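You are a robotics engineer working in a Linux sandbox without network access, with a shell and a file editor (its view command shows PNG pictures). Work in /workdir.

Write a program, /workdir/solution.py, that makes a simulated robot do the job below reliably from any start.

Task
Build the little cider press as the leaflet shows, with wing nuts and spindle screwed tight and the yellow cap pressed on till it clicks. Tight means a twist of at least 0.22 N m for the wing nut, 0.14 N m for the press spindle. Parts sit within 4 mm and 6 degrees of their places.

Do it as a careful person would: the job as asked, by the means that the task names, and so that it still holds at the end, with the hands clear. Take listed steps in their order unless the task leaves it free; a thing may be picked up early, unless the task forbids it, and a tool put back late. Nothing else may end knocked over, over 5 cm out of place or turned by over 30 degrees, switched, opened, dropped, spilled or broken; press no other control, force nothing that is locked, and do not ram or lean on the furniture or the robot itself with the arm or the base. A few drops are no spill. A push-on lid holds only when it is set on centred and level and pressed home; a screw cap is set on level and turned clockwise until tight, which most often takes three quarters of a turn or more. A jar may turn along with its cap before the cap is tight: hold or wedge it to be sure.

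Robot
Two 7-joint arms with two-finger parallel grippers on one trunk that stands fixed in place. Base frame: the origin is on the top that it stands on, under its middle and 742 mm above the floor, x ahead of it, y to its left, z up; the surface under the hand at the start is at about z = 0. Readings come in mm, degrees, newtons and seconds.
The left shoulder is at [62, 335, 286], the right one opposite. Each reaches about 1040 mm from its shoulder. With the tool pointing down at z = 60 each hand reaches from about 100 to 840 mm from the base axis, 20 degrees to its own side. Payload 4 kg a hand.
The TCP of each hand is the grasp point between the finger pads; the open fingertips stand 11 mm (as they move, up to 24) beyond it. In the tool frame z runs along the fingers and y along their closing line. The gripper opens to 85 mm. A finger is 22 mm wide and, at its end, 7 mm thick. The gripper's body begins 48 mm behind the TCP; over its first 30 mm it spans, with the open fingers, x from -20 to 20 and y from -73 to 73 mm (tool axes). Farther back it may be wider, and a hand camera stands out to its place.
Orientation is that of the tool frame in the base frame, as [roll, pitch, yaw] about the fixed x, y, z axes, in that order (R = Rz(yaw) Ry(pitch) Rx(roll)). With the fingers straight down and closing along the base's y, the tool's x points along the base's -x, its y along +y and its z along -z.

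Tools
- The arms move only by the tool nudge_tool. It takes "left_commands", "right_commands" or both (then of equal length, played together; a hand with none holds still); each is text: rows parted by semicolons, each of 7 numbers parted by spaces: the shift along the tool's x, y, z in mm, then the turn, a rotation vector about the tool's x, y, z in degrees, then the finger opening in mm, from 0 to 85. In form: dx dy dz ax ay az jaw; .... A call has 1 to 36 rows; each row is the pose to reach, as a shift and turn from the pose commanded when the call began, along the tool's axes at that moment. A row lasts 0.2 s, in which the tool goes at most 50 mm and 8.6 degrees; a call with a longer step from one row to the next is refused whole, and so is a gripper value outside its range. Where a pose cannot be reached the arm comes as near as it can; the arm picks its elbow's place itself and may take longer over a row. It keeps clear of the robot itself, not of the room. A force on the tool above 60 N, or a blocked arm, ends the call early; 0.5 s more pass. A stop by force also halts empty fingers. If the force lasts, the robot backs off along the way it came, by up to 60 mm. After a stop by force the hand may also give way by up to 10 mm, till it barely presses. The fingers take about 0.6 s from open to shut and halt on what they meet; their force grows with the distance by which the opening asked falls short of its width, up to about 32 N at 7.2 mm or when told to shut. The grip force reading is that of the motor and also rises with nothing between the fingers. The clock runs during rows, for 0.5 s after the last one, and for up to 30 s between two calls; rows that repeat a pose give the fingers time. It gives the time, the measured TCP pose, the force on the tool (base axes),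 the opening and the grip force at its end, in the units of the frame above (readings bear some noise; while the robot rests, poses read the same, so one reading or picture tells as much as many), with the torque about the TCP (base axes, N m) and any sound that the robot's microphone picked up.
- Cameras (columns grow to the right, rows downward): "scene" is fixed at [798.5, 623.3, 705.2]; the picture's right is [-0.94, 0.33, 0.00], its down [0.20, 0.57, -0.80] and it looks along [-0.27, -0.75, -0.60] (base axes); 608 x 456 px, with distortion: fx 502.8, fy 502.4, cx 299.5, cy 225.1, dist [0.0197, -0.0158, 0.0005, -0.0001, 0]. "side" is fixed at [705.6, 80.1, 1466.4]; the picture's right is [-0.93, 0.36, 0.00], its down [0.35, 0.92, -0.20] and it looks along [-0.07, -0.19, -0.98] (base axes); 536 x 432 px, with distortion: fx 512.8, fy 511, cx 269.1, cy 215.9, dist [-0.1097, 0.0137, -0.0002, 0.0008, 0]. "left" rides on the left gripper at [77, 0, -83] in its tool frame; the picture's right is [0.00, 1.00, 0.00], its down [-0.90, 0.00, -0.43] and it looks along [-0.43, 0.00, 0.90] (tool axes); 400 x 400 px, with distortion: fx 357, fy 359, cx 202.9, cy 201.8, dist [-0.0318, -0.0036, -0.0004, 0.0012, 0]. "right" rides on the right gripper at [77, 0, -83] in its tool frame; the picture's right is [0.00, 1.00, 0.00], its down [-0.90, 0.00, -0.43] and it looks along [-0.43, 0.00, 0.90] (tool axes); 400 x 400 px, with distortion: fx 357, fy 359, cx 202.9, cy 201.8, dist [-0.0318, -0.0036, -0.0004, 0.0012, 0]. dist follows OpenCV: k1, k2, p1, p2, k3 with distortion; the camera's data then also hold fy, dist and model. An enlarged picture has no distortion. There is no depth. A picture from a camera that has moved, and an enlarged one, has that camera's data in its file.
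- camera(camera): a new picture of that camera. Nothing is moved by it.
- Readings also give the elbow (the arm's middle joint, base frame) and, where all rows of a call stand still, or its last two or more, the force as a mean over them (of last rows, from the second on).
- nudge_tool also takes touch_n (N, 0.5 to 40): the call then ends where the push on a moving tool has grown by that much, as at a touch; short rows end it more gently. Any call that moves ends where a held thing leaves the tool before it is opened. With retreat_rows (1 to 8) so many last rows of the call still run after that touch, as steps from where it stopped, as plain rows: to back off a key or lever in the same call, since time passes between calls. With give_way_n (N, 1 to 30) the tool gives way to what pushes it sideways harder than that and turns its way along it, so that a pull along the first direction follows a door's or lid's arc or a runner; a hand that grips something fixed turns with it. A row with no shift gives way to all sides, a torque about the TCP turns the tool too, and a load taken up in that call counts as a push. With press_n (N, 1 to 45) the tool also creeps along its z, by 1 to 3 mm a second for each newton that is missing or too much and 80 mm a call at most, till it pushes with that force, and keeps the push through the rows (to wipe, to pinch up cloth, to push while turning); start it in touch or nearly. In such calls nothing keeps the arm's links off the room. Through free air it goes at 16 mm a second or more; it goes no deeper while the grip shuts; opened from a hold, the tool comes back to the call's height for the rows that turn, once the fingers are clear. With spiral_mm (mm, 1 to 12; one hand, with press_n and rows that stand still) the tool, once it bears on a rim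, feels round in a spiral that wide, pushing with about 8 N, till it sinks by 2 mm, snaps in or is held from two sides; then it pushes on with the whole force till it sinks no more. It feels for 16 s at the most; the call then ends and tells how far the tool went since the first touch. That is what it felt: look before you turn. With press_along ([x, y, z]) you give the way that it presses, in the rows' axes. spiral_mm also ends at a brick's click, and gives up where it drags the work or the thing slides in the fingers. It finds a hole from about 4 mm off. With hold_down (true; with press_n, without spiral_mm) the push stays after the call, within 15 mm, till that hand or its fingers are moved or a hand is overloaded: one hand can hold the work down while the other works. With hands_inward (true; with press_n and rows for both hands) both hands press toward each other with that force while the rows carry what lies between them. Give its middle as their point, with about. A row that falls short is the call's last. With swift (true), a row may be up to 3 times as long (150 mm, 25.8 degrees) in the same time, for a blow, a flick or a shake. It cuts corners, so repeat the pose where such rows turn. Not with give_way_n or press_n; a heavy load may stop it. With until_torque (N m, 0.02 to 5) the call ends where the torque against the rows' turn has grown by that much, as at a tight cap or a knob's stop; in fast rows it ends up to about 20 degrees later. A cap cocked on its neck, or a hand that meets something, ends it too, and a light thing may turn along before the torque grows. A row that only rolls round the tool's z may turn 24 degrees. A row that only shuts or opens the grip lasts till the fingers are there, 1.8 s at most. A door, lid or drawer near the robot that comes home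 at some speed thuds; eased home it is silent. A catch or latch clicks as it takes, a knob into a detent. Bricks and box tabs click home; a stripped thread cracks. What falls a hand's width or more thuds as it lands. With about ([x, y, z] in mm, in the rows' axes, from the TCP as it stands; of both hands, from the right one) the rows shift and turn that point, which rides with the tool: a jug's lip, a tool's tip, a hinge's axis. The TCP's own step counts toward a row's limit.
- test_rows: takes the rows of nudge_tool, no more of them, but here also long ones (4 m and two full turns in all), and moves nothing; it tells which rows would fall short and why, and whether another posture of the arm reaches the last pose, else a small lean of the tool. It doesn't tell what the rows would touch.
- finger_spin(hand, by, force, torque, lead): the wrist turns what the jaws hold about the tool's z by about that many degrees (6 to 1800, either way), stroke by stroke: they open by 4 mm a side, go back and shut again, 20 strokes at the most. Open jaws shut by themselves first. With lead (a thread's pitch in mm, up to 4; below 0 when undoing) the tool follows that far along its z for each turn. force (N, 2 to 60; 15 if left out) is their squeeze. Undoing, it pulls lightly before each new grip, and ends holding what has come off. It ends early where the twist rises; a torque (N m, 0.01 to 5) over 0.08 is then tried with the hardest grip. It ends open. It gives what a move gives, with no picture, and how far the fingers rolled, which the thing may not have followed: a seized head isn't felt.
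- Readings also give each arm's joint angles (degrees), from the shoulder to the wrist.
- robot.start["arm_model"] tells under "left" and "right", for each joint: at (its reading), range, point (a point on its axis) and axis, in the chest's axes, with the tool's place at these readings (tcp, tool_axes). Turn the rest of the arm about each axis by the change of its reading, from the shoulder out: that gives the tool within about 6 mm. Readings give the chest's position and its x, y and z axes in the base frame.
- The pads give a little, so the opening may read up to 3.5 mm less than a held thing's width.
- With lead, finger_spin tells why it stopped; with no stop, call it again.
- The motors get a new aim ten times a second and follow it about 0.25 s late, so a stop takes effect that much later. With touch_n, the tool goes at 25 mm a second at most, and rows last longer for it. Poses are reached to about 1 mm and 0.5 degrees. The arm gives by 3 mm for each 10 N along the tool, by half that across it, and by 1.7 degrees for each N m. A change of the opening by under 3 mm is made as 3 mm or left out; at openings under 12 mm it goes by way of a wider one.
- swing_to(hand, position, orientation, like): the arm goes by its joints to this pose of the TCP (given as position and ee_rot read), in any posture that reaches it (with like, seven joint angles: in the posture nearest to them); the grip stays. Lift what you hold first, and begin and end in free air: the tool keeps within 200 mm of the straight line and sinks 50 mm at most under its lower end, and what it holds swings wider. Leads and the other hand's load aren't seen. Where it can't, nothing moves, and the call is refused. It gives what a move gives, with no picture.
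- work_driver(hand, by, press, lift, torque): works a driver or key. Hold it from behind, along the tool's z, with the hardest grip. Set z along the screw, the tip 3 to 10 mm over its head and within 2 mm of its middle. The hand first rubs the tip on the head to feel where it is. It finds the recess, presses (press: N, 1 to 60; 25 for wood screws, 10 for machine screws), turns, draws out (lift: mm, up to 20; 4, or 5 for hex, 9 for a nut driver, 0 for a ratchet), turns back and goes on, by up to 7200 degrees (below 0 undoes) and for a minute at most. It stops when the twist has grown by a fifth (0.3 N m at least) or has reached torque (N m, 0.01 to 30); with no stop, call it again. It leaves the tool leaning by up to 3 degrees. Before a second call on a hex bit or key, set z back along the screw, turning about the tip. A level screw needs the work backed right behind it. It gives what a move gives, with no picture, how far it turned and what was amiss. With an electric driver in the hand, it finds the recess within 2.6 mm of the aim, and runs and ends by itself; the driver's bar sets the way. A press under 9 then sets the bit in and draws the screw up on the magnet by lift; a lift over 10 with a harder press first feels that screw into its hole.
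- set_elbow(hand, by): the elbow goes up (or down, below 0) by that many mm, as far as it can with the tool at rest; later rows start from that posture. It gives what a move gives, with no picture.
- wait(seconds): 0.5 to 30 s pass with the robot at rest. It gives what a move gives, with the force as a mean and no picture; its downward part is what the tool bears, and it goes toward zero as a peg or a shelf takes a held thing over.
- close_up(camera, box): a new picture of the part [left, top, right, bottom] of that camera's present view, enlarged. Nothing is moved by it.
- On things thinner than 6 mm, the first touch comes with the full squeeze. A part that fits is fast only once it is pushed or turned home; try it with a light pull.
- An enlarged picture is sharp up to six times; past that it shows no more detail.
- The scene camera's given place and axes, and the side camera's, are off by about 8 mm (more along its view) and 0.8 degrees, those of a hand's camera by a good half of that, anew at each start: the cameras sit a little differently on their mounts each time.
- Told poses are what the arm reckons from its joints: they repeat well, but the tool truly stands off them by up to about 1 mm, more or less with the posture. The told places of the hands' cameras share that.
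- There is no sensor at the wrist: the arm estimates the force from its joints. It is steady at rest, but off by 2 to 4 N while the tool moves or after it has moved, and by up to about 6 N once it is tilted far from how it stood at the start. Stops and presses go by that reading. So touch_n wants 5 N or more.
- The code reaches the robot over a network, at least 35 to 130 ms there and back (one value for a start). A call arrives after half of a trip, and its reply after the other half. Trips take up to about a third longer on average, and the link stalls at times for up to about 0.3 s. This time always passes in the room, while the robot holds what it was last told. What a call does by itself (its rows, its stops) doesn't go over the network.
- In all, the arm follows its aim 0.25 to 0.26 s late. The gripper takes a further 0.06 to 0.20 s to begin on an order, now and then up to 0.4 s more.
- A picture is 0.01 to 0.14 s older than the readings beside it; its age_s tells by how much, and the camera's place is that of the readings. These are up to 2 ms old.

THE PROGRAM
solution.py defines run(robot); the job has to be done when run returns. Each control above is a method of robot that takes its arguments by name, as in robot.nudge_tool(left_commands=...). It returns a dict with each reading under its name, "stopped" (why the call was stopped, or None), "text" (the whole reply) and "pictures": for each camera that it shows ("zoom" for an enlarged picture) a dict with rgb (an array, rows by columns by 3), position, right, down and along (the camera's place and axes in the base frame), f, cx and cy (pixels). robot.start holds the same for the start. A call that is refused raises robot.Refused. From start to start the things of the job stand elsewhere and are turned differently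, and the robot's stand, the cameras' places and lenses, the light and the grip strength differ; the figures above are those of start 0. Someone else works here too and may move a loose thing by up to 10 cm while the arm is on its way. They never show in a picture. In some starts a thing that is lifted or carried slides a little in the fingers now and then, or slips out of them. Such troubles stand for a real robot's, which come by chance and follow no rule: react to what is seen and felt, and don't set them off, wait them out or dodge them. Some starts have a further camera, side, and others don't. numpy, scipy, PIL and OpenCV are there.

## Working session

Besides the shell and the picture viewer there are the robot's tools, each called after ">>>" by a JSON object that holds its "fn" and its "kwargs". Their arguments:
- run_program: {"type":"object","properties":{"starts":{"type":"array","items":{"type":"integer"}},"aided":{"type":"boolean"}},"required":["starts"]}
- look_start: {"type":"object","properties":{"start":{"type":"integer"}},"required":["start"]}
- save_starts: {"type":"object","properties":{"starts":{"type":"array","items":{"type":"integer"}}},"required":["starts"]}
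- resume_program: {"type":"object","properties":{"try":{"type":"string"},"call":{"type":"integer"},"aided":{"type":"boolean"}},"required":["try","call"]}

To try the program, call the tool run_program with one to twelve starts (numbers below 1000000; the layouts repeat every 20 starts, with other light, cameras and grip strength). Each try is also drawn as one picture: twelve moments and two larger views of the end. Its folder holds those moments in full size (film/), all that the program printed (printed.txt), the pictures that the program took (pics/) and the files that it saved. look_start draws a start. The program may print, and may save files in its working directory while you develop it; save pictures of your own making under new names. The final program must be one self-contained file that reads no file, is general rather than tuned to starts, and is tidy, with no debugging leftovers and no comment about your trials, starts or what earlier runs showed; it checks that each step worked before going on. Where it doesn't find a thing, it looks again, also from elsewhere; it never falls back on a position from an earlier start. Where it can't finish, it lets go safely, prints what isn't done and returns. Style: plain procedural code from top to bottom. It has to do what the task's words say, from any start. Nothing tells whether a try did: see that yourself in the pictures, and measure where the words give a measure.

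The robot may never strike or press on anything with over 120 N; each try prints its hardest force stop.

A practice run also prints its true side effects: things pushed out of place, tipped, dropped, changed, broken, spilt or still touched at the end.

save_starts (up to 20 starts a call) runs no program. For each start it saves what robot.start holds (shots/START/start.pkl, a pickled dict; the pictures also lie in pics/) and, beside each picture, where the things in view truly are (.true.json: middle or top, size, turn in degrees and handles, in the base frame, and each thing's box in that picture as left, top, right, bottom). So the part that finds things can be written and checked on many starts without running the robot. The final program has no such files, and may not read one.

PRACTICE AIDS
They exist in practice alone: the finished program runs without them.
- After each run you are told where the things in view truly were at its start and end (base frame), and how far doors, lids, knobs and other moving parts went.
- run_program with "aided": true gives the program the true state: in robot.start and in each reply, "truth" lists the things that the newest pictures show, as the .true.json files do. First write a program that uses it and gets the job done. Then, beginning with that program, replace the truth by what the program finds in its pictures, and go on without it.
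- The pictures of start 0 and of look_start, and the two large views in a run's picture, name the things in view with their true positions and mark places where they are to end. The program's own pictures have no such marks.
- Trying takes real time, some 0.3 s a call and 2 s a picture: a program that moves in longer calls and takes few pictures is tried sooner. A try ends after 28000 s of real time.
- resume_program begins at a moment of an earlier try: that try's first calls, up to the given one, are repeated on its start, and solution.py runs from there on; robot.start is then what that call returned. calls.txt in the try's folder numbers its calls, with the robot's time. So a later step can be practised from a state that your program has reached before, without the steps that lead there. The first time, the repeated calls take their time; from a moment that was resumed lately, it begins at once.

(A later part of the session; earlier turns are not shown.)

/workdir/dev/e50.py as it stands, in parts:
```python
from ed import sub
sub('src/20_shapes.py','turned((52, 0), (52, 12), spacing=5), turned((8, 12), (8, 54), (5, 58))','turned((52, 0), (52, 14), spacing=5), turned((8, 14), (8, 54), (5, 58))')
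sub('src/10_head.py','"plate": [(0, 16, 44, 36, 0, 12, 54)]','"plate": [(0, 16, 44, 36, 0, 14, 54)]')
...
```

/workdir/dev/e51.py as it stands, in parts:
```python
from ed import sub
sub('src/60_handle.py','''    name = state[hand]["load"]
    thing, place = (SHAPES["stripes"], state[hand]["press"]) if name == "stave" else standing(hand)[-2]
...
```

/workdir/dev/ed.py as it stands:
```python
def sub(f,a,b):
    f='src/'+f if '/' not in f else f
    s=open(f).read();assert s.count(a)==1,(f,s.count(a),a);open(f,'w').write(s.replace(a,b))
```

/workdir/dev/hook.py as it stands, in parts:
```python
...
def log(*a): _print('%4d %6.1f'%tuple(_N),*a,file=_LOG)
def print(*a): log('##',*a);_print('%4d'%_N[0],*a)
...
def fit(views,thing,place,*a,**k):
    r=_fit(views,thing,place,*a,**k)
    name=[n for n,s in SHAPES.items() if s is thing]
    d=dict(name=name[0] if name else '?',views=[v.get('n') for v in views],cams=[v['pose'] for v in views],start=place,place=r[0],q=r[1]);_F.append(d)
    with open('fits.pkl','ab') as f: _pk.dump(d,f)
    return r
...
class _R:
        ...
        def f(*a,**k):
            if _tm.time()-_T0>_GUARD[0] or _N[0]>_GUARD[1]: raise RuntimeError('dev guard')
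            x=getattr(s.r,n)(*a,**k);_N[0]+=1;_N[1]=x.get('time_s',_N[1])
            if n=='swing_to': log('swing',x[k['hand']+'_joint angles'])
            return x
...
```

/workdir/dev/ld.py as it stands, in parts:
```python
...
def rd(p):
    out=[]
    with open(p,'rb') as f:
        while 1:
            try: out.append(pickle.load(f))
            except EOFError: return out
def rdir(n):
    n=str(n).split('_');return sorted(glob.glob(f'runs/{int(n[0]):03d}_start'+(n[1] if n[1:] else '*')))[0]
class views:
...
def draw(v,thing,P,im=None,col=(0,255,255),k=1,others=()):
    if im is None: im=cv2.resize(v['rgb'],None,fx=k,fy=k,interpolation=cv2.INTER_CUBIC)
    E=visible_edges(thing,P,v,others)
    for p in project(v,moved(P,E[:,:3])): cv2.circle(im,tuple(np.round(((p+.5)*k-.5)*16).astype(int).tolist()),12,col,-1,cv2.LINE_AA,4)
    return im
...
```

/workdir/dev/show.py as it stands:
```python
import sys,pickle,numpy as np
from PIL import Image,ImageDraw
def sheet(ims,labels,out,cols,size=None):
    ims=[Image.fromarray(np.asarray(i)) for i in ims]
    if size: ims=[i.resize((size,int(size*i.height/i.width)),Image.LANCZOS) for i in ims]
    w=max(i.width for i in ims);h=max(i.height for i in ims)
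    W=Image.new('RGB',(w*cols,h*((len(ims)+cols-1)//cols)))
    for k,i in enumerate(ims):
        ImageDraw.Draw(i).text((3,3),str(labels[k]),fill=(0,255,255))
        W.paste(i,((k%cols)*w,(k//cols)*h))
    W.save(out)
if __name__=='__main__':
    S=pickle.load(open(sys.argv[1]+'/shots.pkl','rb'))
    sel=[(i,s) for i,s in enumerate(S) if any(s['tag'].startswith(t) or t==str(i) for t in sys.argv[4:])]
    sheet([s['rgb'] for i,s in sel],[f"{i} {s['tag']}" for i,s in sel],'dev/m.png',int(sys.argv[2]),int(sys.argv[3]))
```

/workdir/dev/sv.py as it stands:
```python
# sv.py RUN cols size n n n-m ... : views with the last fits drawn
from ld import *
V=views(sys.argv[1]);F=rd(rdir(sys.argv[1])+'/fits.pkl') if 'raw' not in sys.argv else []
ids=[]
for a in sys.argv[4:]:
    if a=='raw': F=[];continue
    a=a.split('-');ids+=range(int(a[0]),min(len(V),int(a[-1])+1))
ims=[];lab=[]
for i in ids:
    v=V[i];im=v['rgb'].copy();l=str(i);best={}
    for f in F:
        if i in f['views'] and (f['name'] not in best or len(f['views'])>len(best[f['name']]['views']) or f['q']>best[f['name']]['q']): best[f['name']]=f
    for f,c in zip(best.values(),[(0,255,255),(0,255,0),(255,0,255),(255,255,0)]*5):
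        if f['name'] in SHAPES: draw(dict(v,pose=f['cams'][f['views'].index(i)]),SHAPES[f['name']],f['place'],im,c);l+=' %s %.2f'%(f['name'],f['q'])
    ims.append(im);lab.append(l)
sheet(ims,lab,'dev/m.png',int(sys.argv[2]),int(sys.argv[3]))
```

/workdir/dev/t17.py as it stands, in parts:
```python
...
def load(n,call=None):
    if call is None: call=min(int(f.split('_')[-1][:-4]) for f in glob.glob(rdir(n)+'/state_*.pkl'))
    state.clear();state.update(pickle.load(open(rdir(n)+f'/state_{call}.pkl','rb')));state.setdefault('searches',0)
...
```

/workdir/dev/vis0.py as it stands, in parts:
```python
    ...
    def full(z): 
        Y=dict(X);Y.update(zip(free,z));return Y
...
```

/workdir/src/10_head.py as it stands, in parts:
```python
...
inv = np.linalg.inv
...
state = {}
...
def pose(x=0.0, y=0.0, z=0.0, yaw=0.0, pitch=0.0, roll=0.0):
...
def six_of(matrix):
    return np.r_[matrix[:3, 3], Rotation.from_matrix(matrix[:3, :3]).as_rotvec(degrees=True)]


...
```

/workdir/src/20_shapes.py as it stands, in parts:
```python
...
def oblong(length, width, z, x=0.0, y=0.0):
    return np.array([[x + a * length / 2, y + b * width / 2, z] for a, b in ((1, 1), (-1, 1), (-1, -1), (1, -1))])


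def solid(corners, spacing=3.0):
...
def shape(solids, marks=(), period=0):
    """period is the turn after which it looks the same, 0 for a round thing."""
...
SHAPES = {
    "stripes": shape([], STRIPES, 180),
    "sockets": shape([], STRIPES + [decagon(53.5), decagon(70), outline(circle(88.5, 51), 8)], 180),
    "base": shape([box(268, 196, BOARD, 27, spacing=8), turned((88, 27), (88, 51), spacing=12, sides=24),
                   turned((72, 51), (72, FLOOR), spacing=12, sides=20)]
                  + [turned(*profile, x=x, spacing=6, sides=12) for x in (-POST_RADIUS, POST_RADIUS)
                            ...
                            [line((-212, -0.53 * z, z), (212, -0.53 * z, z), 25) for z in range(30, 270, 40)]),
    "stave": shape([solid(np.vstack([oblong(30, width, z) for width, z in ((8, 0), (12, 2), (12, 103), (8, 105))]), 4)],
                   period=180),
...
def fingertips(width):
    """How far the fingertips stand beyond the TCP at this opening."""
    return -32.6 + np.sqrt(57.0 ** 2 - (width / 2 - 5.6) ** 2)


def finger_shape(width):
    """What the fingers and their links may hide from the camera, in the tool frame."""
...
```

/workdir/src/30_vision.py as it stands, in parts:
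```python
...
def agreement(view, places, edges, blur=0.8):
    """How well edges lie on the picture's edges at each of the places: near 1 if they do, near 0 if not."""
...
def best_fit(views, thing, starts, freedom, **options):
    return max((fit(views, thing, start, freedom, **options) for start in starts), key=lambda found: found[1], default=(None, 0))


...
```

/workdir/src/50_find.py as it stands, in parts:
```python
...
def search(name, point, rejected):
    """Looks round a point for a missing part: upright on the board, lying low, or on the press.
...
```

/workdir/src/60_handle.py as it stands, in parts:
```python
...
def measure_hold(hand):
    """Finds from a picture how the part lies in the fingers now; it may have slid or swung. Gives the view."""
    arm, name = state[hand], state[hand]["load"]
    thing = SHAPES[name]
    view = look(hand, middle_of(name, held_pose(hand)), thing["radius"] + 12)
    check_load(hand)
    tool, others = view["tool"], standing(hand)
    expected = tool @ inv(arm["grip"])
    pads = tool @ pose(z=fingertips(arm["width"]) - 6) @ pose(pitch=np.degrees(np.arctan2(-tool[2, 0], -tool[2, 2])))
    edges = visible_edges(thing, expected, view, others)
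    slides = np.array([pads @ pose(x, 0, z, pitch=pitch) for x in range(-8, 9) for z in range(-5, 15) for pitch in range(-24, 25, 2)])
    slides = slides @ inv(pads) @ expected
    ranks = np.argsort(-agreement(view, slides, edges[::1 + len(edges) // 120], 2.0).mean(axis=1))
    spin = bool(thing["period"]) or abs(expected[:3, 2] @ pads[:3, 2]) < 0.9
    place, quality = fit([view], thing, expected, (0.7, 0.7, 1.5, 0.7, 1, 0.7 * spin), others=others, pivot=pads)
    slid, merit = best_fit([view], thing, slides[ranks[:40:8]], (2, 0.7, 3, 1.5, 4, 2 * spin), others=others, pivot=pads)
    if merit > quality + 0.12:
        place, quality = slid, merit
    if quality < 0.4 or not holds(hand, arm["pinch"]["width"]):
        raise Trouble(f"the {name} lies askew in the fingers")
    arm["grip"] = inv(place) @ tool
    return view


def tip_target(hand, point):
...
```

```bash
cd /workdir; timeout 200 python3 dev/sv.py 29_51 4 330 55-58 && cp dev/m.png dev/m1.png; timeout 200 python3 dev/sv.py 29_53 4 330 72-75 && cp dev/m.png dev/m2.png; timeout 200 python3 dev/sv.py 29_49 4 330 172 ; python3 -c "
from PIL import Image
a=[Image.open('dev/'+n) for n in ('m1.png','m2.png','m.png')]
o=Image.new('RGB',(1320,990))
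for i,x in enumerate(a): o.paste(x,(0,330*i))
o.save('dev/m1.png')"; grep -h "measure_hold [a-z]* stave" runs/02[4-9]_*/log.txt | awk -F'[][]' '{split($2,a," "); if (a[1]^2+a[3]^2>4) print $2}' | paste - - - 
```

```text
 4.4 -0.  -5.3 -0.3 -1.9 -0.1	 3.2  0.1 -3.8 -0.1 -1.8 -0.4	 3.5  0.1 -4.2 -0.  -1.7 -0.1
  3.7  -0.2 -10.3  -0.7  -1.    0.1	 0.   0.1 -3.4 -0.1 -1.1 -0. 	 0.9 -0.2 -7.9  0.1 -0.3 -0.1
 2.9 -0.2 -4.  -0.3 -0.7 -0.2	 2.8  0.3 -3.6  0.1 -1.1 -0.2	 3.9  0.4 -3.9  0.5 -1.   0.1
 4.1 -0.3 -5.1  0.2  1.   0.6	 2.6 -0.1 -3.9 -0.3 -0.9  0.1	 3.8  0.2 -4.9  0.2 -1.9  0.3
 1.1 -0.2 -4.4 -0.3 -0.6  0.2	 3.2  0.2 -4.5  0.4 -0.6  0. 	 2.9 -0.5 -3.8 -0.1 -0.6 -0.1
-2.8  0.3  2.9 -0.1  0.9 -0.1	 3.   0.6 -5.4  0.6  1.   0.3	 3.8 -0.1 -4.9 -0.4 -1.1  0.2
 3.4 -0.  -3.7 -0.3 -1.6  0. 	 2.4  0.3 -2.9  0.4 -1.  -0. 	 3.7  0.3 -4.4  0.3 -1.2 -0.1
 0.1  0.1 -2.   0.1 -0.7  0.1	-0.7 -0.  -2.1  0.  -0.2 -0. 	 2.   0.2 -7.2 -0.  -1.5  0. 
 1.1  0.4 -3.8  0.3 -0.6 -0.2	 1.4 -0.2 -4.  -0.1  0.8 -0. 	 3.4  0.7 -4.   0.7 -1.2  0.2
 5.1  0.1 -6.1  0.2 -1.5  0.2	 1.6  0.1 -4.9  0.2 -1.5 -0.3	 4.   0.2 -8.9  0.3 -0.9 -0.1
 2.3  0.  -7.4 -0.1 -0.7 -0. 		
```

View /workdir/dev/m1.png

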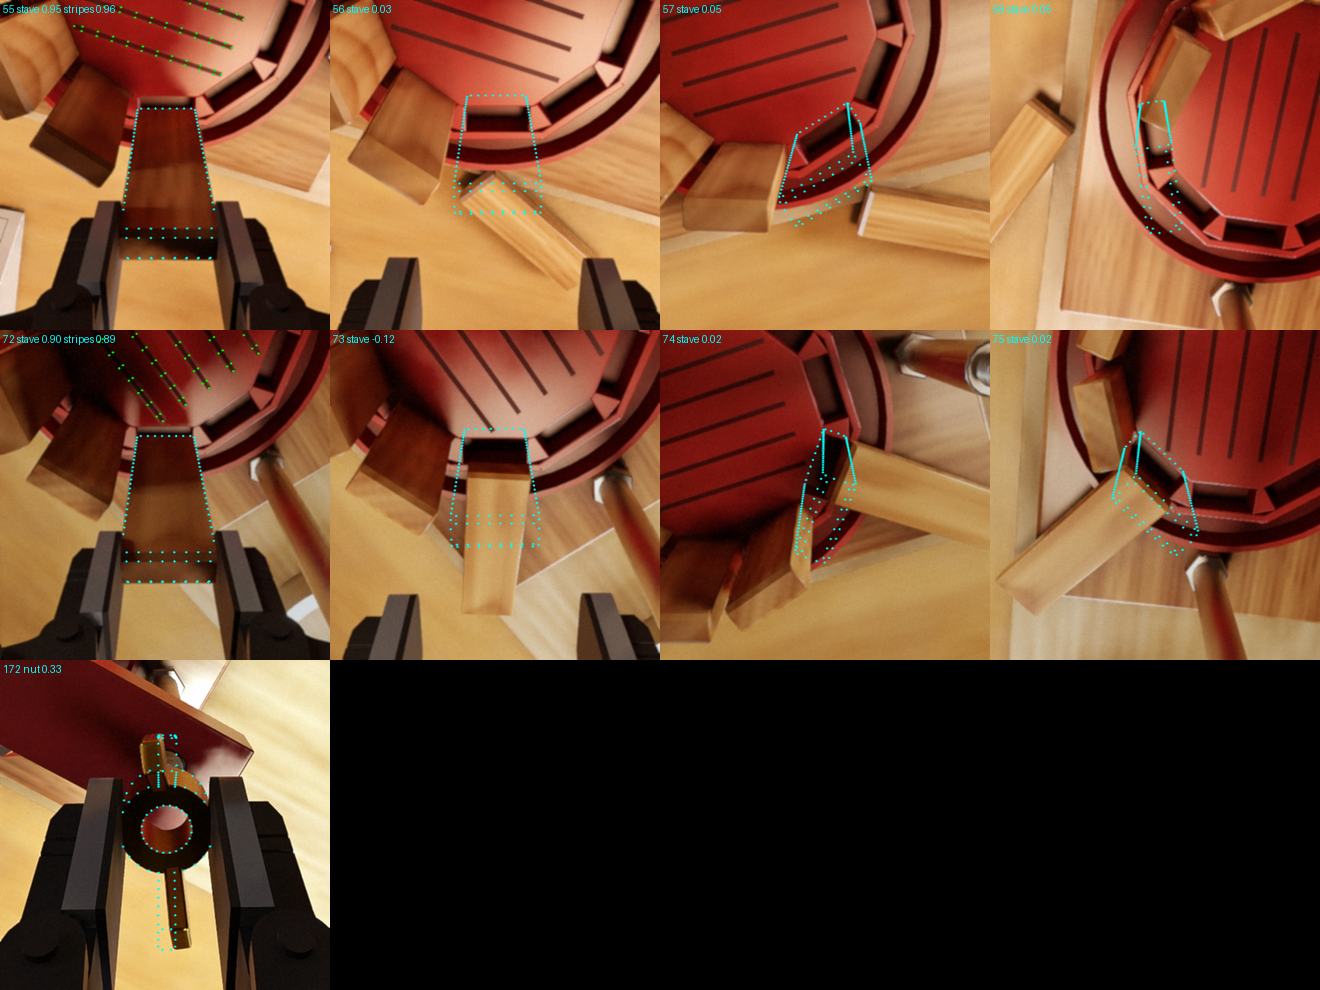

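```bash
cd /workdir; cat > dev/t60.py <<'E'
import glob,re,numpy as np
num=lambda s:[float(x) for x in re.findall(r'-?\d+\.?\d*',s)]
for d in sorted(glob.glob('runs/02[4-9]_*')):
    L=open(d+'/log.txt').read().split('\n')
    for i,l in enumerate(L):
        m=re.search(r'measure_hold \w+ stave w (\S+) d \[(.*?)\] free \[(.*?)\] v\[(\d+)\] q(.*)',l)
        if m:
            a=num(m[2])
            if a[0]**2+a[2]**2>6:
                out=[]
                for k in L[i+1:i+8]:
                    if 'feel<insert' in k: out.append('feel ez %.1f %s'%(num(re.search(r' e \[(.*?)\]',k)[1])[2],'touch' if 'touch' in k else ''))
                    elif 'let_go' in k and 'press frame' in k: out.append('LET z %.1f'%num(k.split('frame')[1])[2])
                    elif 'measure_hold' in k: out.append('again %s'%(num(re.search(r' d \[(.*?)\]',k)[1])[0:3:2] if ' d [' in k else 'X'))
                    elif 'locate' in k: out.append('None' if 'None' in k else 'ok');break
                print(d[6:].replace('_start','_'),'v'+m[4],a[0],a[2],a[4],'q',m[5][:14],'|',' ; '.join(out))
E
python3 dev/t60.py
```

```text
24_12 v55 4.4 -5.3 -1.9 q 0.69 0.86 0.83 | LET z 45.8 ; ok
24_12 v63 3.2 -3.8 -1.8 q 0.56 0.76 0.76 | LET z 47.1 ; ok
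24_16 v71 3.5 -4.2 -1.7 q 0.74 0.87 0.86 | LET z 47.2 ; ok
24_18 v59 3.7 -10.3 -1.0 q 0.54 0.73 0.81 | feel ez -9.5 touch ; LET z 50.9 ; ok
24_18 v75 0.0 -3.4 -1.1 q 0.37 1.00 1.00 | LET z 49.4 ; ok
24_9 v39 0.9 -7.9 -0.3 q 0.34 0.74 0.59 | LET z 36.4 ; ok
27_20 v47 2.9 -4.0 -0.7 q 0.74 0.90 0.90 | LET z 47.3 ; ok
27_21 v43 2.8 -3.6 -1.1 q 0.72 0.87 0.88 | LET z 35.1 ; ok
27_21 v59 3.9 -3.9 -1.0 q 0.61 0.82 0.82 | LET z 46.6 ; ok
27_22 v60 4.1 -5.1 1.0 q 0.68 0.79 0.81 | LET z 47.0 ; ok
27_25 v43 2.6 -3.9 -0.9 q 0.68 0.74 0.74 | LET z 46.5 ; ok
27_25 v71 3.8 -4.9 -1.9 q 0.63 0.78 0.78 | LET z 46.0 ; ok
28_31 v59 1.1 -4.4 -0.6 q 0.50 0.84 0.83 | LET z 46.6 ; ok
28_32 v47 3.2 -4.5 -0.6 q 0.76 0.88 0.89 | feel ez -6.5 touch ; LET z 53.0 ; ok
28_32 v71 2.9 -3.8 -0.6 q 0.65 0.89 0.91 | LET z 47.3 ; ok
28_34 v59 -2.8 2.9 0.9 q 0.65 0.84 0.75 | LET z 53.9 ; ok
28_36 v79 3.0 -5.4 1.0 q 0.55 0.38 0.33 | LET z 15.2
28_37 v55 3.8 -4.9 -1.1 q 0.84 0.84 0.96 | LET z 46.4 ; ok
28_37 v59 3.4 -3.7 -1.6 q 0.65 0.80 0.81 | LET z 46.7 ; ok
28_38 v51 2.4 -2.9 -1.0 q 0.86 0.98 0.95 | LET z 48.5 ; ok
28_38 v72 3.7 -4.4 -1.2 q 0.76 0.78 0.86 | LET z 46.8 ; ok
29_46 v71 2.0 -7.2 -1.5 q 0.53 0.92 0.91 | LET z 44.4 ; ok
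29_47 v39 1.1 -3.8 -0.6 q 0.32 0.76 0.75 | feel ez -1.1 touch ; LET z 36.1 ; ok
29_49 v83 1.4 -4.0 0.8 q 0.75 0.80 0.90 | feel ez -8.3 touch ; again [0.2, 0.0] ; LET z 47.4 ; ok
29_50 v47 3.4 -4.0 -1.2 q 0.77 0.90 0.87 | LET z 46.1 ; ok
29_51 v55 5.1 -6.1 -1.5 q 0.82 0.94 0.95 | feel ez -6.7 touch ; LET z 52.2 ; None
29_52 v93 1.6 -4.9 -1.5 q 0.65 0.53 0.51 | LET z 25.8
29_53 v72 4.0 -8.9 -0.9 q 0.32 0.81 0.90 | feel ez -9.0 touch ; LET z 52.5 ; None
29_53 v107 2.3 -7.4 -0.7 q 0.28 0.83 0.83 | feel ez -8.9 touch ; LET z 52.9 ; ok
```

```bash
cd /workdir; cat > dev/t61.py <<'E'
from ld import *
ims=[];lab=[]
for n,i in (('29_51',55),('27_20',47),('29_53',72)):
    v=views(n)[i];F=[f for f in rd(rdir(n)+'/fits.pkl') if f['views']==[i] and f['name']=='stave']
    best=max(F[1:],key=lambda f:f['q'])
    for P,l in ((None,'raw'),(F[0]['start'],'expected'),(best['place'],'slid %.2f'%best['q'])):
        im=cv2.resize(v['rgb'],None,fx=2,fy=2,interpolation=cv2.INTER_CUBIC)
        im=np.clip(255*(im/255.)**0.6,0,255).astype(np.uint8)
        if P is not None: draw(v,SHAPES['stave'],P,im,k=2)
        s=im.shape[0];ims.append(im[int(.24*s):int(.86*s),int(.19*s):int(.81*s)]);lab.append(n+' '+l)
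    print(v['rgb'].shape)
sheet(ims,lab,'dev/m.png',3,440)
E
cd /workdir; timeout 200 python3 dev/t61.py
```

```text
(400, 400, 3)
(400, 400, 3)
(400, 400, 3)
```

View /workdir/dev/m.png

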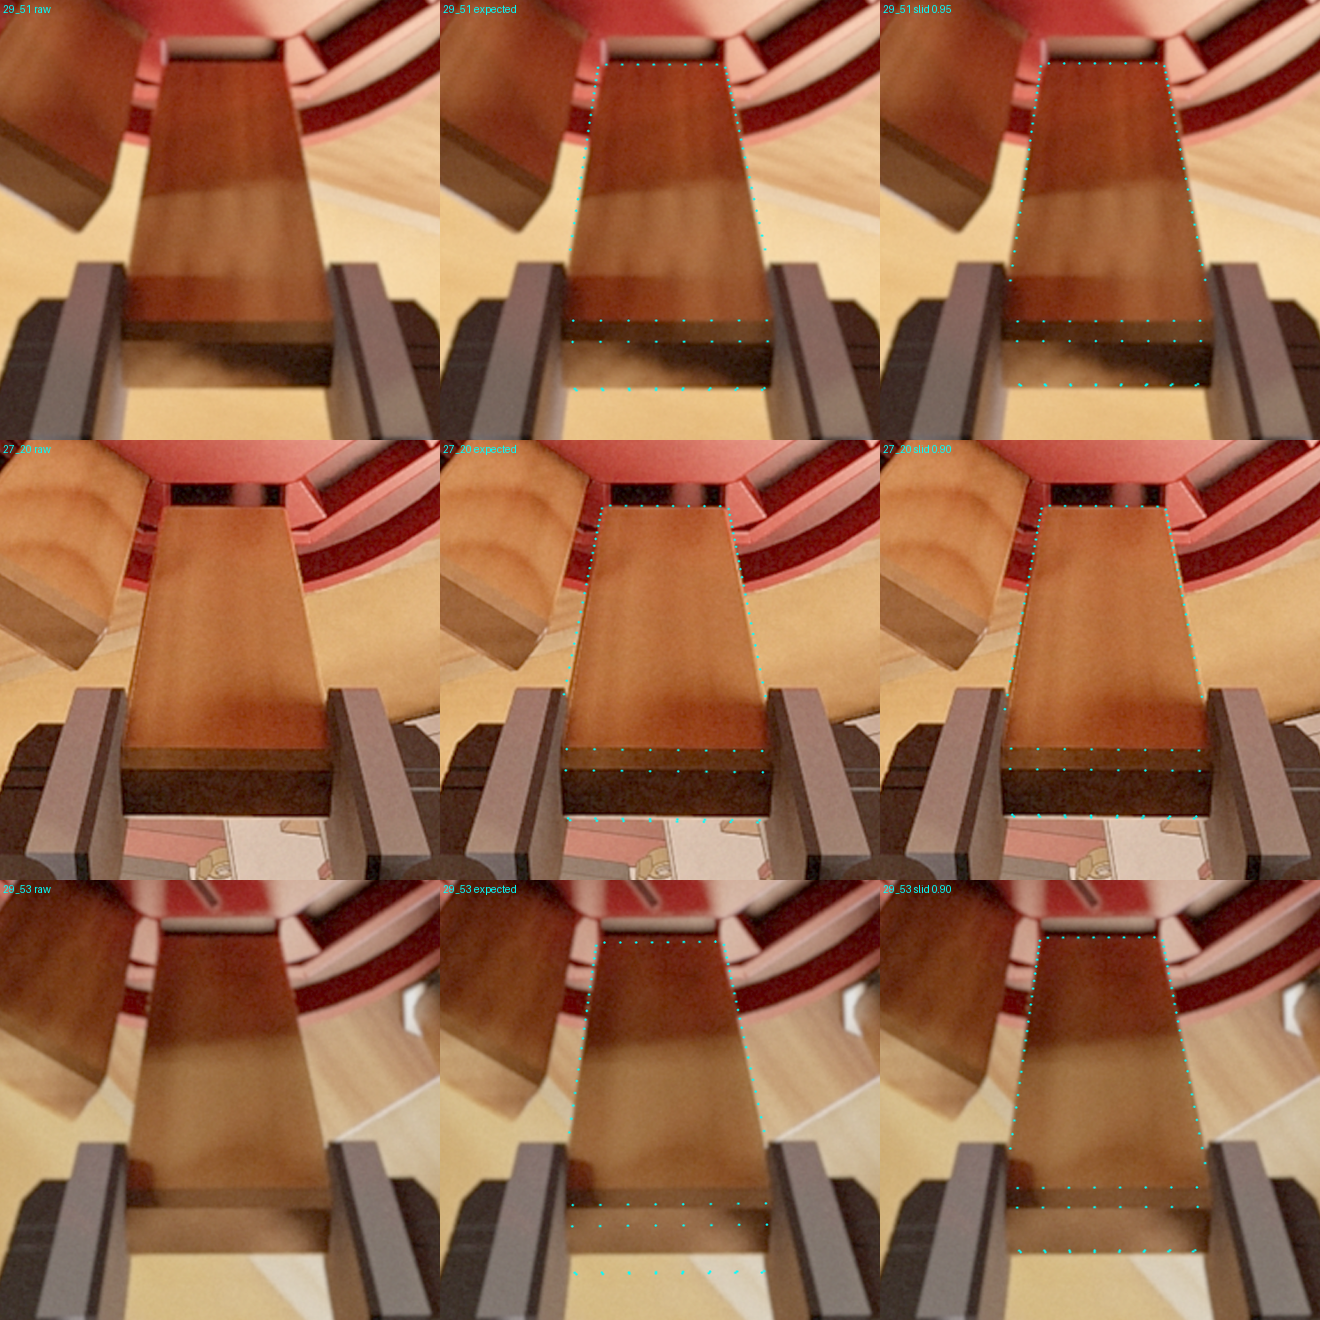

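```bash
cd /workdir; cat > dev/t62.py <<'E'
# collect in-hand views
from ld import *
import os
out=[]
for d in sorted(glob.glob('runs/02[7-9]_*')):
    n=os.path.basename(d).replace('_start','_');V=views(n);F=rd(d+'/fits.pkl')
    for l in open(d+'/log.txt'):
        m=re.search(r'measure_hold (\w+) .*v\[(\d+)\]',l)
        if m:
            i=int(m[2]);f=[f for f in F if f['views']==[i]][0];v=V[i]
            out.append(dict(n=n,i=i,name=f['name'],expected=f['start'],view={k:v[k] for k in('pose','tool','f','centre','rgb','width')},line=l[12:].strip()))
pickle.dump(out,open('dev/held.pkl','wb'));print(len(out))
E
timeout 550 python3 dev/t62.py; ls -la dev/held.pkl
```

```text
633
-rw-r--r-- 1 agent agent 304402343 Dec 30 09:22 dev/held.pkl
```

```bash
cd /workdir; cat > dev/t63.py <<'E'
from ld import *
D=[d for d in pickle.load(open('dev/held.pkl','rb')) if d['name']=='stave'][::4]
def prep(v):
    v=dict(v);v['image']=60*np.log(cv2.GaussianBlur(v['rgb'].astype(np.float32),(0,0),.8)+40);v['fingers']=[(finger_shape(v['width']),v['tool'])];return v
for w,t,c,h in ((30,12,8,105),(29.4,12,8,105),(29.2,11.6,8,105),(29.0,11.6,7.6,105)):
    thing=shape([solid(np.vstack([oblong(w,width,z) for width,z in ((c,0),(t,2),(t,h-2),(c,h))]),4)],period=180);R=[]
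    for d in D:
        v=prep(d['view']);tool=v['tool'];e=d['expected']
        pads=tool@pose(z=fingertips(v['width'])-6)@pose(pitch=np.degrees(np.arctan2(-tool[2,0],-tool[2,2])))
        a,qa=fit([v],thing,e,(0.7,0.7,1.5,0.7,1,0.7),pivot=pads)
        b,qb=fit([v],thing,e,(2,0.7,3,1.5,4,2),pivot=pads)
        f=lambda p:six_of(inv(inv(e)@tool)@inv(p)@tool)[[0,2,4]]
        R.append([*f(a),qa,*f(b),qb])
    R=np.array(R);print(w,t,c,'median',np.median(R,0),'\n   spread',1.48*np.median(abs(R-np.median(R,0)),0),len(R))
E
timeout 550 python3 dev/t63.py
```

```text
30 12 8 median [ 0.33 -0.29 -0.4   0.81  0.97 -1.28 -0.55  0.85] 
   spread [0.24 0.21 0.21 0.09 0.53 0.56 0.3  0.08] 86
29.4 12 8 median [ 0.04 -0.27 -0.18  0.89  0.15 -0.52 -0.23  0.89] 
   spread [0.2  0.19 0.27 0.08 0.49 0.49 0.33 0.09] 86
29.2 11.6 8 median [-0.15 -0.28 -0.17  0.89 -0.35 -0.06 -0.13  0.89] 
   spread [0.23 0.21 0.23 0.09 0.45 0.57 0.33 0.08] 86
29.0 11.6 7.6 median [-0.31 -0.29 -0.08  0.87 -0.76  0.32  0.04  0.88] 
   spread [0.2  0.22 0.21 0.1  0.44 0.53 0.27 0.1 ] 86
```

```bash
cd /workdir; mkdir -p old/src_029 && cp src/* old/src_029/; cat > dev/e60.py <<'E'
from ed import sub
sub('src/20_shapes.py','oblong(30, width, z) for width, z in ((8, 0), (12, 2), (12, 103), (8, 105))]), 4)],','oblong(29.4, width, z) for width, z in ((8, 0), (12, 2), (12, 103), (8, 105))]), 4)],')
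sub('src/60_handle.py','''    """Finds from a picture how the part lies in the fingers now; it may have slid or swung. Gives the view."""''',
'''    """Finds from a picture how the part lies in the fingers now: as before, or slid down and swung, or else
    shifted any way between the pads. Gives the view."""''')
sub('src/60_handle.py','''    slides = np.array([pads @ pose(x, 0, z, pitch=pitch) for x in range(-8, 9) for z in range(-5, 15) for pitch in range(-24, 25, 2)])
    slides = slides @ inv(pads) @ expected
    ranks = np.argsort(-agreement(view, slides, edges[::1 + len(edges) // 120], 2.0).mean(axis=1))
    spin = bool(thing["period"]) or abs(expected[:3, 2] @ pads[:3, 2]) < 0.9
    place, quality = fit([view], thing, expected, (0.7, 0.7, 1.5, 0.7, 1, 0.7 * spin), others=others, pivot=pads)
    slid, merit = best_fit([view], thing, slides[ranks[:40:8]], (2, 0.7, 3, 1.5, 4, 2 * spin), others=others, pivot=pads)
    if merit > quality + 0.12:
        place, quality = slid, merit
''','''    spin = bool(thing["period"]) or abs(expected[:3, 2] @ pads[:3, 2]) < 0.9
    place, quality = fit([view], thing, expected, (0.7, 0.7, 1.5, 0.7, 1, 0.7 * spin), others=others, pivot=pads)
    for aside, yaws, margin in (([0], [0], 0.1), (range(-8, 9, 2), (-6, 0, 6) if spin else [0], 0.18)):
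        slides = np.array([pads @ pose(x, 0, z, yaw, pitch) for x in aside for z in range(-5, 15) for yaw in yaws for pitch in range(-24, 25, 2)])
        slides = slides @ inv(pads) @ expected
        ranks = np.argsort(-agreement(view, slides, edges[::1 + len(edges) // 120], 2.0).mean(axis=1))
        freedom = (0.5 + max(aside) / 6, 0.7, 3, 1.5, 4, 2 * spin)
        slid, merit = best_fit([view], thing, slides[ranks[:25:6]], freedom, others=others, pivot=pads)
        if merit > quality + margin:
            place, quality = slid, merit
''')
E
PYTHONPATH=dev python3 dev/e60.py; cat > dev/t64.py <<'E'
from ld import *
D=pickle.load(open('dev/held.pkl','rb'))[int(sys.argv[1])::2]
def prep(v):
    v=dict(v);v['image']=60*np.log(cv2.GaussianBlur(v['rgb'].astype(np.float32),(0,0),.8)+40);v['fingers']=[(finger_shape(v['width']),v['tool'])];return v
_fit=fit;Q=[]
def fit(*a,**k): r=_fit(*a,**k);Q.append(r[1]);return r
R={}
for d in D:
    v=prep(d['view']);tool=v['tool'];g=inv(d['expected'])@tool;Q.clear()
    state.update(built=[],left=dict(load=d['name'],grip=g,pose=tool,width=v['width'],pinch={'width':v['width']},press=np.eye(4)))
    look=lambda *a:v
    try: measure_hold('left');e=six_of(inv(g)@state['left']['grip'])
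    except Trouble: e=np.full(6,99.)
    R.setdefault(d['name'],[]).append([*e,Q[0]])
    m=re.search(r' d \[(.*?)\]',d['line']);old=np.array(m[1].split(),float) if m else np.full(6,99.)
    if max(abs(e).max(),abs(old).max())>2.4: print(d['n'],d['i'],d['name'],'new',e.round(1),'old',old[[0,2,4]],'q %.2f %.2f %.2f'%(Q[0],max(Q[1:6]),max(Q[6:])),flush=True)
for n,r in R.items(): print(n,len(r),np.median(r,0))
E
(timeout 570 python3 dev/t64.py 0 > /tmp/a0 2>&1 &) ; timeout 570 python3 dev/t64.py 1 > /tmp/a1 2>&1; sleep 5; cat /tmp/a0 /tmp/a1 | sort | tr -s ' '
```

```text
 ~~~~~~~~~~~~^^^^^^^^
 ~~~~~~~~~~~~^^^^^^^^
 try: measure_hold('left');e=six_of(inv(g)@state['left']['grip'])
 try: measure_hold('left');e=six_of(inv(g)@state['left']['grip'])
 File "/workdir/dev/t64.py", line 12, in <module>
 File "/workdir/dev/t64.py", line 12, in <module>
 File "<string>", line 1339, in measure_hold
 File "<string>", line 1339, in measure_hold
 File "<string>", line 831, in look
 File "<string>", line 831, in look
KeyError: 'robot'
KeyError: 'robot'
Traceback (most recent call last):
Traceback (most recent call last):
```

```bash
cd /workdir; sed -i 's/^    look=lambda/    ld.look=lambda/; s/^R={}/import ld;ld.fit=fit;R={}/' dev/t64.py; (timeout 570 python3 dev/t64.py 0 > /tmp/a0 2>&1 &) ; timeout 570 python3 dev/t64.py 1 > /tmp/a1 2>&1; sleep 8; cat /tmp/a0 /tmp/a1 | sort | tr -s ' '
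```

```text
027_20 47 stave new [ 0.4 -0.2 -0.5 -0.3 -0.2 -0.1] old [ 2.9 -4. -0.7] q 0.87 0.88 0.89
027_21 43 stave new [ 0.3 0.3 -0.4 0.2 -0.5 -0.1] old [ 2.8 -3.6 -1.1] q 0.88 0.89 0.89
027_21 59 stave new [ 0.7 0.3 0.7 0.5 -0.3 0.1] old [ 3.9 -3.9 -1. ] q 0.87 0.87 0.90
027_22 123 nut new [ 0.6 -0.2 -1.1 0.1 1.1 -6. ] old [99. 99. 99.] q 0.30 0.38 0.80
027_22 60 stave new [-0.4 -0.3 0.8 0.4 2.1 0.5] old [ 4.1 -5.1 1. ] q 0.58 0.89 0.89
027_25 43 stave new [-0.1 -0. -0. -0.3 -0.2 0. ] old [ 2.6 -3.9 -0.9] q 0.85 0.84 0.85
027_25 71 stave new [ 0.3 0.4 -0.3 0.2 -0.7 0. ] old [ 3.8 -4.9 -1.9] q 0.76 0.76 0.83
027_29 117 nut new [-0.1 -0. 0.1 0.2 0.1 -4.3] old [-0.1 -0.1 0.4] q 0.26 0.82 0.78
028_31 59 stave new [-0.2 -0.2 -3.2 -0.3 -0.1 0.1] old [ 1.1 -4.4 -0.6] q 0.46 0.92 0.91
028_32 47 stave new [ 0.1 -0. -0.4 0.1 0. -0.1] old [ 3.2 -4.5 -0.6] q 0.92 0.91 0.92
028_32 71 stave new [-0. -0.5 -0.1 -0.1 0.1 -0.1] old [ 2.9 -3.8 -0.6] q 0.95 0.95 0.95
028_34 59 stave new [ 0.2 -0.6 -0.1 -0.1 -0.1 0. ] old [-2.8 2.9 0.9] q 0.78 0.89 0.84
028_36 288 nut new [-0.8 -0.2 -5.8 0.3 1.2 -1.1] old [-0.5 -5.9 0.7] q 0.11 0.78 0.78
028_36 79 stave new [-0. 0.5 -0.3 0.4 0.4 0.4] old [ 3. -5.4 1. ] q 0.72 0.76 0.71
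028_37 55 stave new [ 0.3 -0. -0.3 -0.4 -0.4 0. ] old [ 3.8 -4.9 -1.1] q 0.97 0.97 0.94
028_37 59 stave new [ 0.5 -0. 0. -0.2 -0.7 0. ] old [ 3.4 -3.7 -1.6] q 0.94 0.93 0.91
028_38 51 stave new [ 0.3 -0. -0.3 0.3 -0.4 -0. ] old [ 2.4 -2.9 -1. ] q 0.97 0.92 1.00
028_38 72 stave new [ 0.5 -0.1 -0.2 0.2 -0.5 -0.1] old [ 3.7 -4.4 -1.2] q 0.91 0.92 0.92
028_38 88 hoop new [ 3.3 0.4 -2.3 1.5 0.5 -0. ] old [ 3.1 -2.2 0.8] q 0.52 0.76 0.99
028_40 75 stave new [-0.4 -0.1 -3.6 -0. -0. -0.1] old [-0.7 -2.1 -0.2] q 0.62 1.04 1.02
029_46 71 stave new [-0.9 0.4 -3.8 0.2 -0.6 0.2] old [ 2. -7.2 -1.5] q 0.59 0.91 0.92
029_47 39 stave new [ 0.6 0.6 -2.9 0.6 -1.8 0.3] old [ 1.1 -3.8 -0.6] q 0.21 0.66 0.66
029_48 158 nut new [-3. -0.1 0.2 -0.3 9.1 -0.8] old [-3.2 0.7 8.6] q 0.49 0.85 0.85
029_48 84 stave new [-2.6 0.1 1.6 1.2 4.9 0.9] old [0.2 0.3 0. ] q 0.55 0.85 0.85
029_49 164 nut new [-0.1 0.3 1.5 -2.3 0.5 1.9] old [ 1.2 -0.3 0.4] q 0.50 0.73 0.73
029_49 172 nut new [ 0.2 -0.8 0.6 -2.1 -0.4 6.7] old [99. 99. 99.] q 0.32 0.32 0.68
029_49 83 stave new [ 0. -0.2 -1.4 -0.1 -0.2 -0.1] old [ 1.4 -4. 0.8] q 0.88 0.88 0.92
029_50 47 stave new [ 0.4 0.3 -0. 0.2 -0.6 -0. ] old [ 3.4 -4. -1.2] q 0.89 0.90 0.90
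029_51 200 plate new [ 4.3 -0. 1.8 0.2 -13.9 0. ] old [ 5.5 0.6 -13.9] q -0.03 0.64 0.65
029_51 55 stave new [ 0.5 0.3 -0.1 0.3 -0.6 -0. ] old [ 5.1 -6.1 -1.5] q 0.96 0.98 0.98
029_52 93 stave new [-0.1 0.3 -0.2 0.2 0. -0.2] old [ 1.6 -4.9 -1.5] q 0.68 0.75 0.53
029_53 107 stave new [ 0. 0.1 -4.7 -0. 0.1 0.1] old [ 2.3 -7.4 -0.7] q 0.33 0.83 0.83
029_53 72 stave new [ 0.5 0.3 -3.8 0.4 -1.1 0. ] old [ 4. -8.9 -0.9] q 0.42 0.84 0.90
beam 13 [ 0. 0.13 -0.13 0.02 0.14 -0.03 0.92]
beam 17 [ 0.04 -0.05 -0.2 0. 0.17 -0.05 0.9 ]
block 13 [ 0.38 0.02 -0.03 -0.03 -0.74 -0.01 0.86]
block 17 [ 0.35 0.04 -0.02 -0.02 -0.61 -0.08 0.87]
cap 18 [ 0.03 0.01 -0.02 -0.01 -0.07 0. 0.81]
cap 22 [-0.01 -0.01 -0.01 -0.01 -0.02 0. 0.81]
handle 14 [ 0.03 0.16 0.06 0.01 -0.27 -0.02 0.76]
handle 17 [ 0.04 0.03 0.35 0.02 -0.27 -0.03 0.76]
hoop 15 [-0.32 0.11 -0.33 0.02 0.32 -0. 0.89]
hoop 17 [-0.11 0.08 -0.32 0. 0.34 0. 0.9 ]
nut 33 [-0.09 -0.08 0.03 -0.02 0.07 -0.08 0.79]
nut 34 [-0.12 -0.02 0.08 0.01 0.14 -0.03 0.79]
plate 14 [-0.04 0.06 -0.03 0.01 -0.12 -0. 0.79]
plate 18 [ 0.01 -0.03 0.04 -0.03 -0.02 -0. 0.79]
spindle 13 [ 0.11 0.02 -0.18 0.05 0.08 0.07 0.68]
spindle 16 [ 0.02 -0.01 -0.01 -0.07 0.26 -0.03 0.64]
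stave 170 [ 0.01 -0.01 -0.27 0.02 -0.22 -0. 0.88]
stave 172 [ 0.05 -0.01 -0.31 0.07 -0.22 0. 0.9 ]
```

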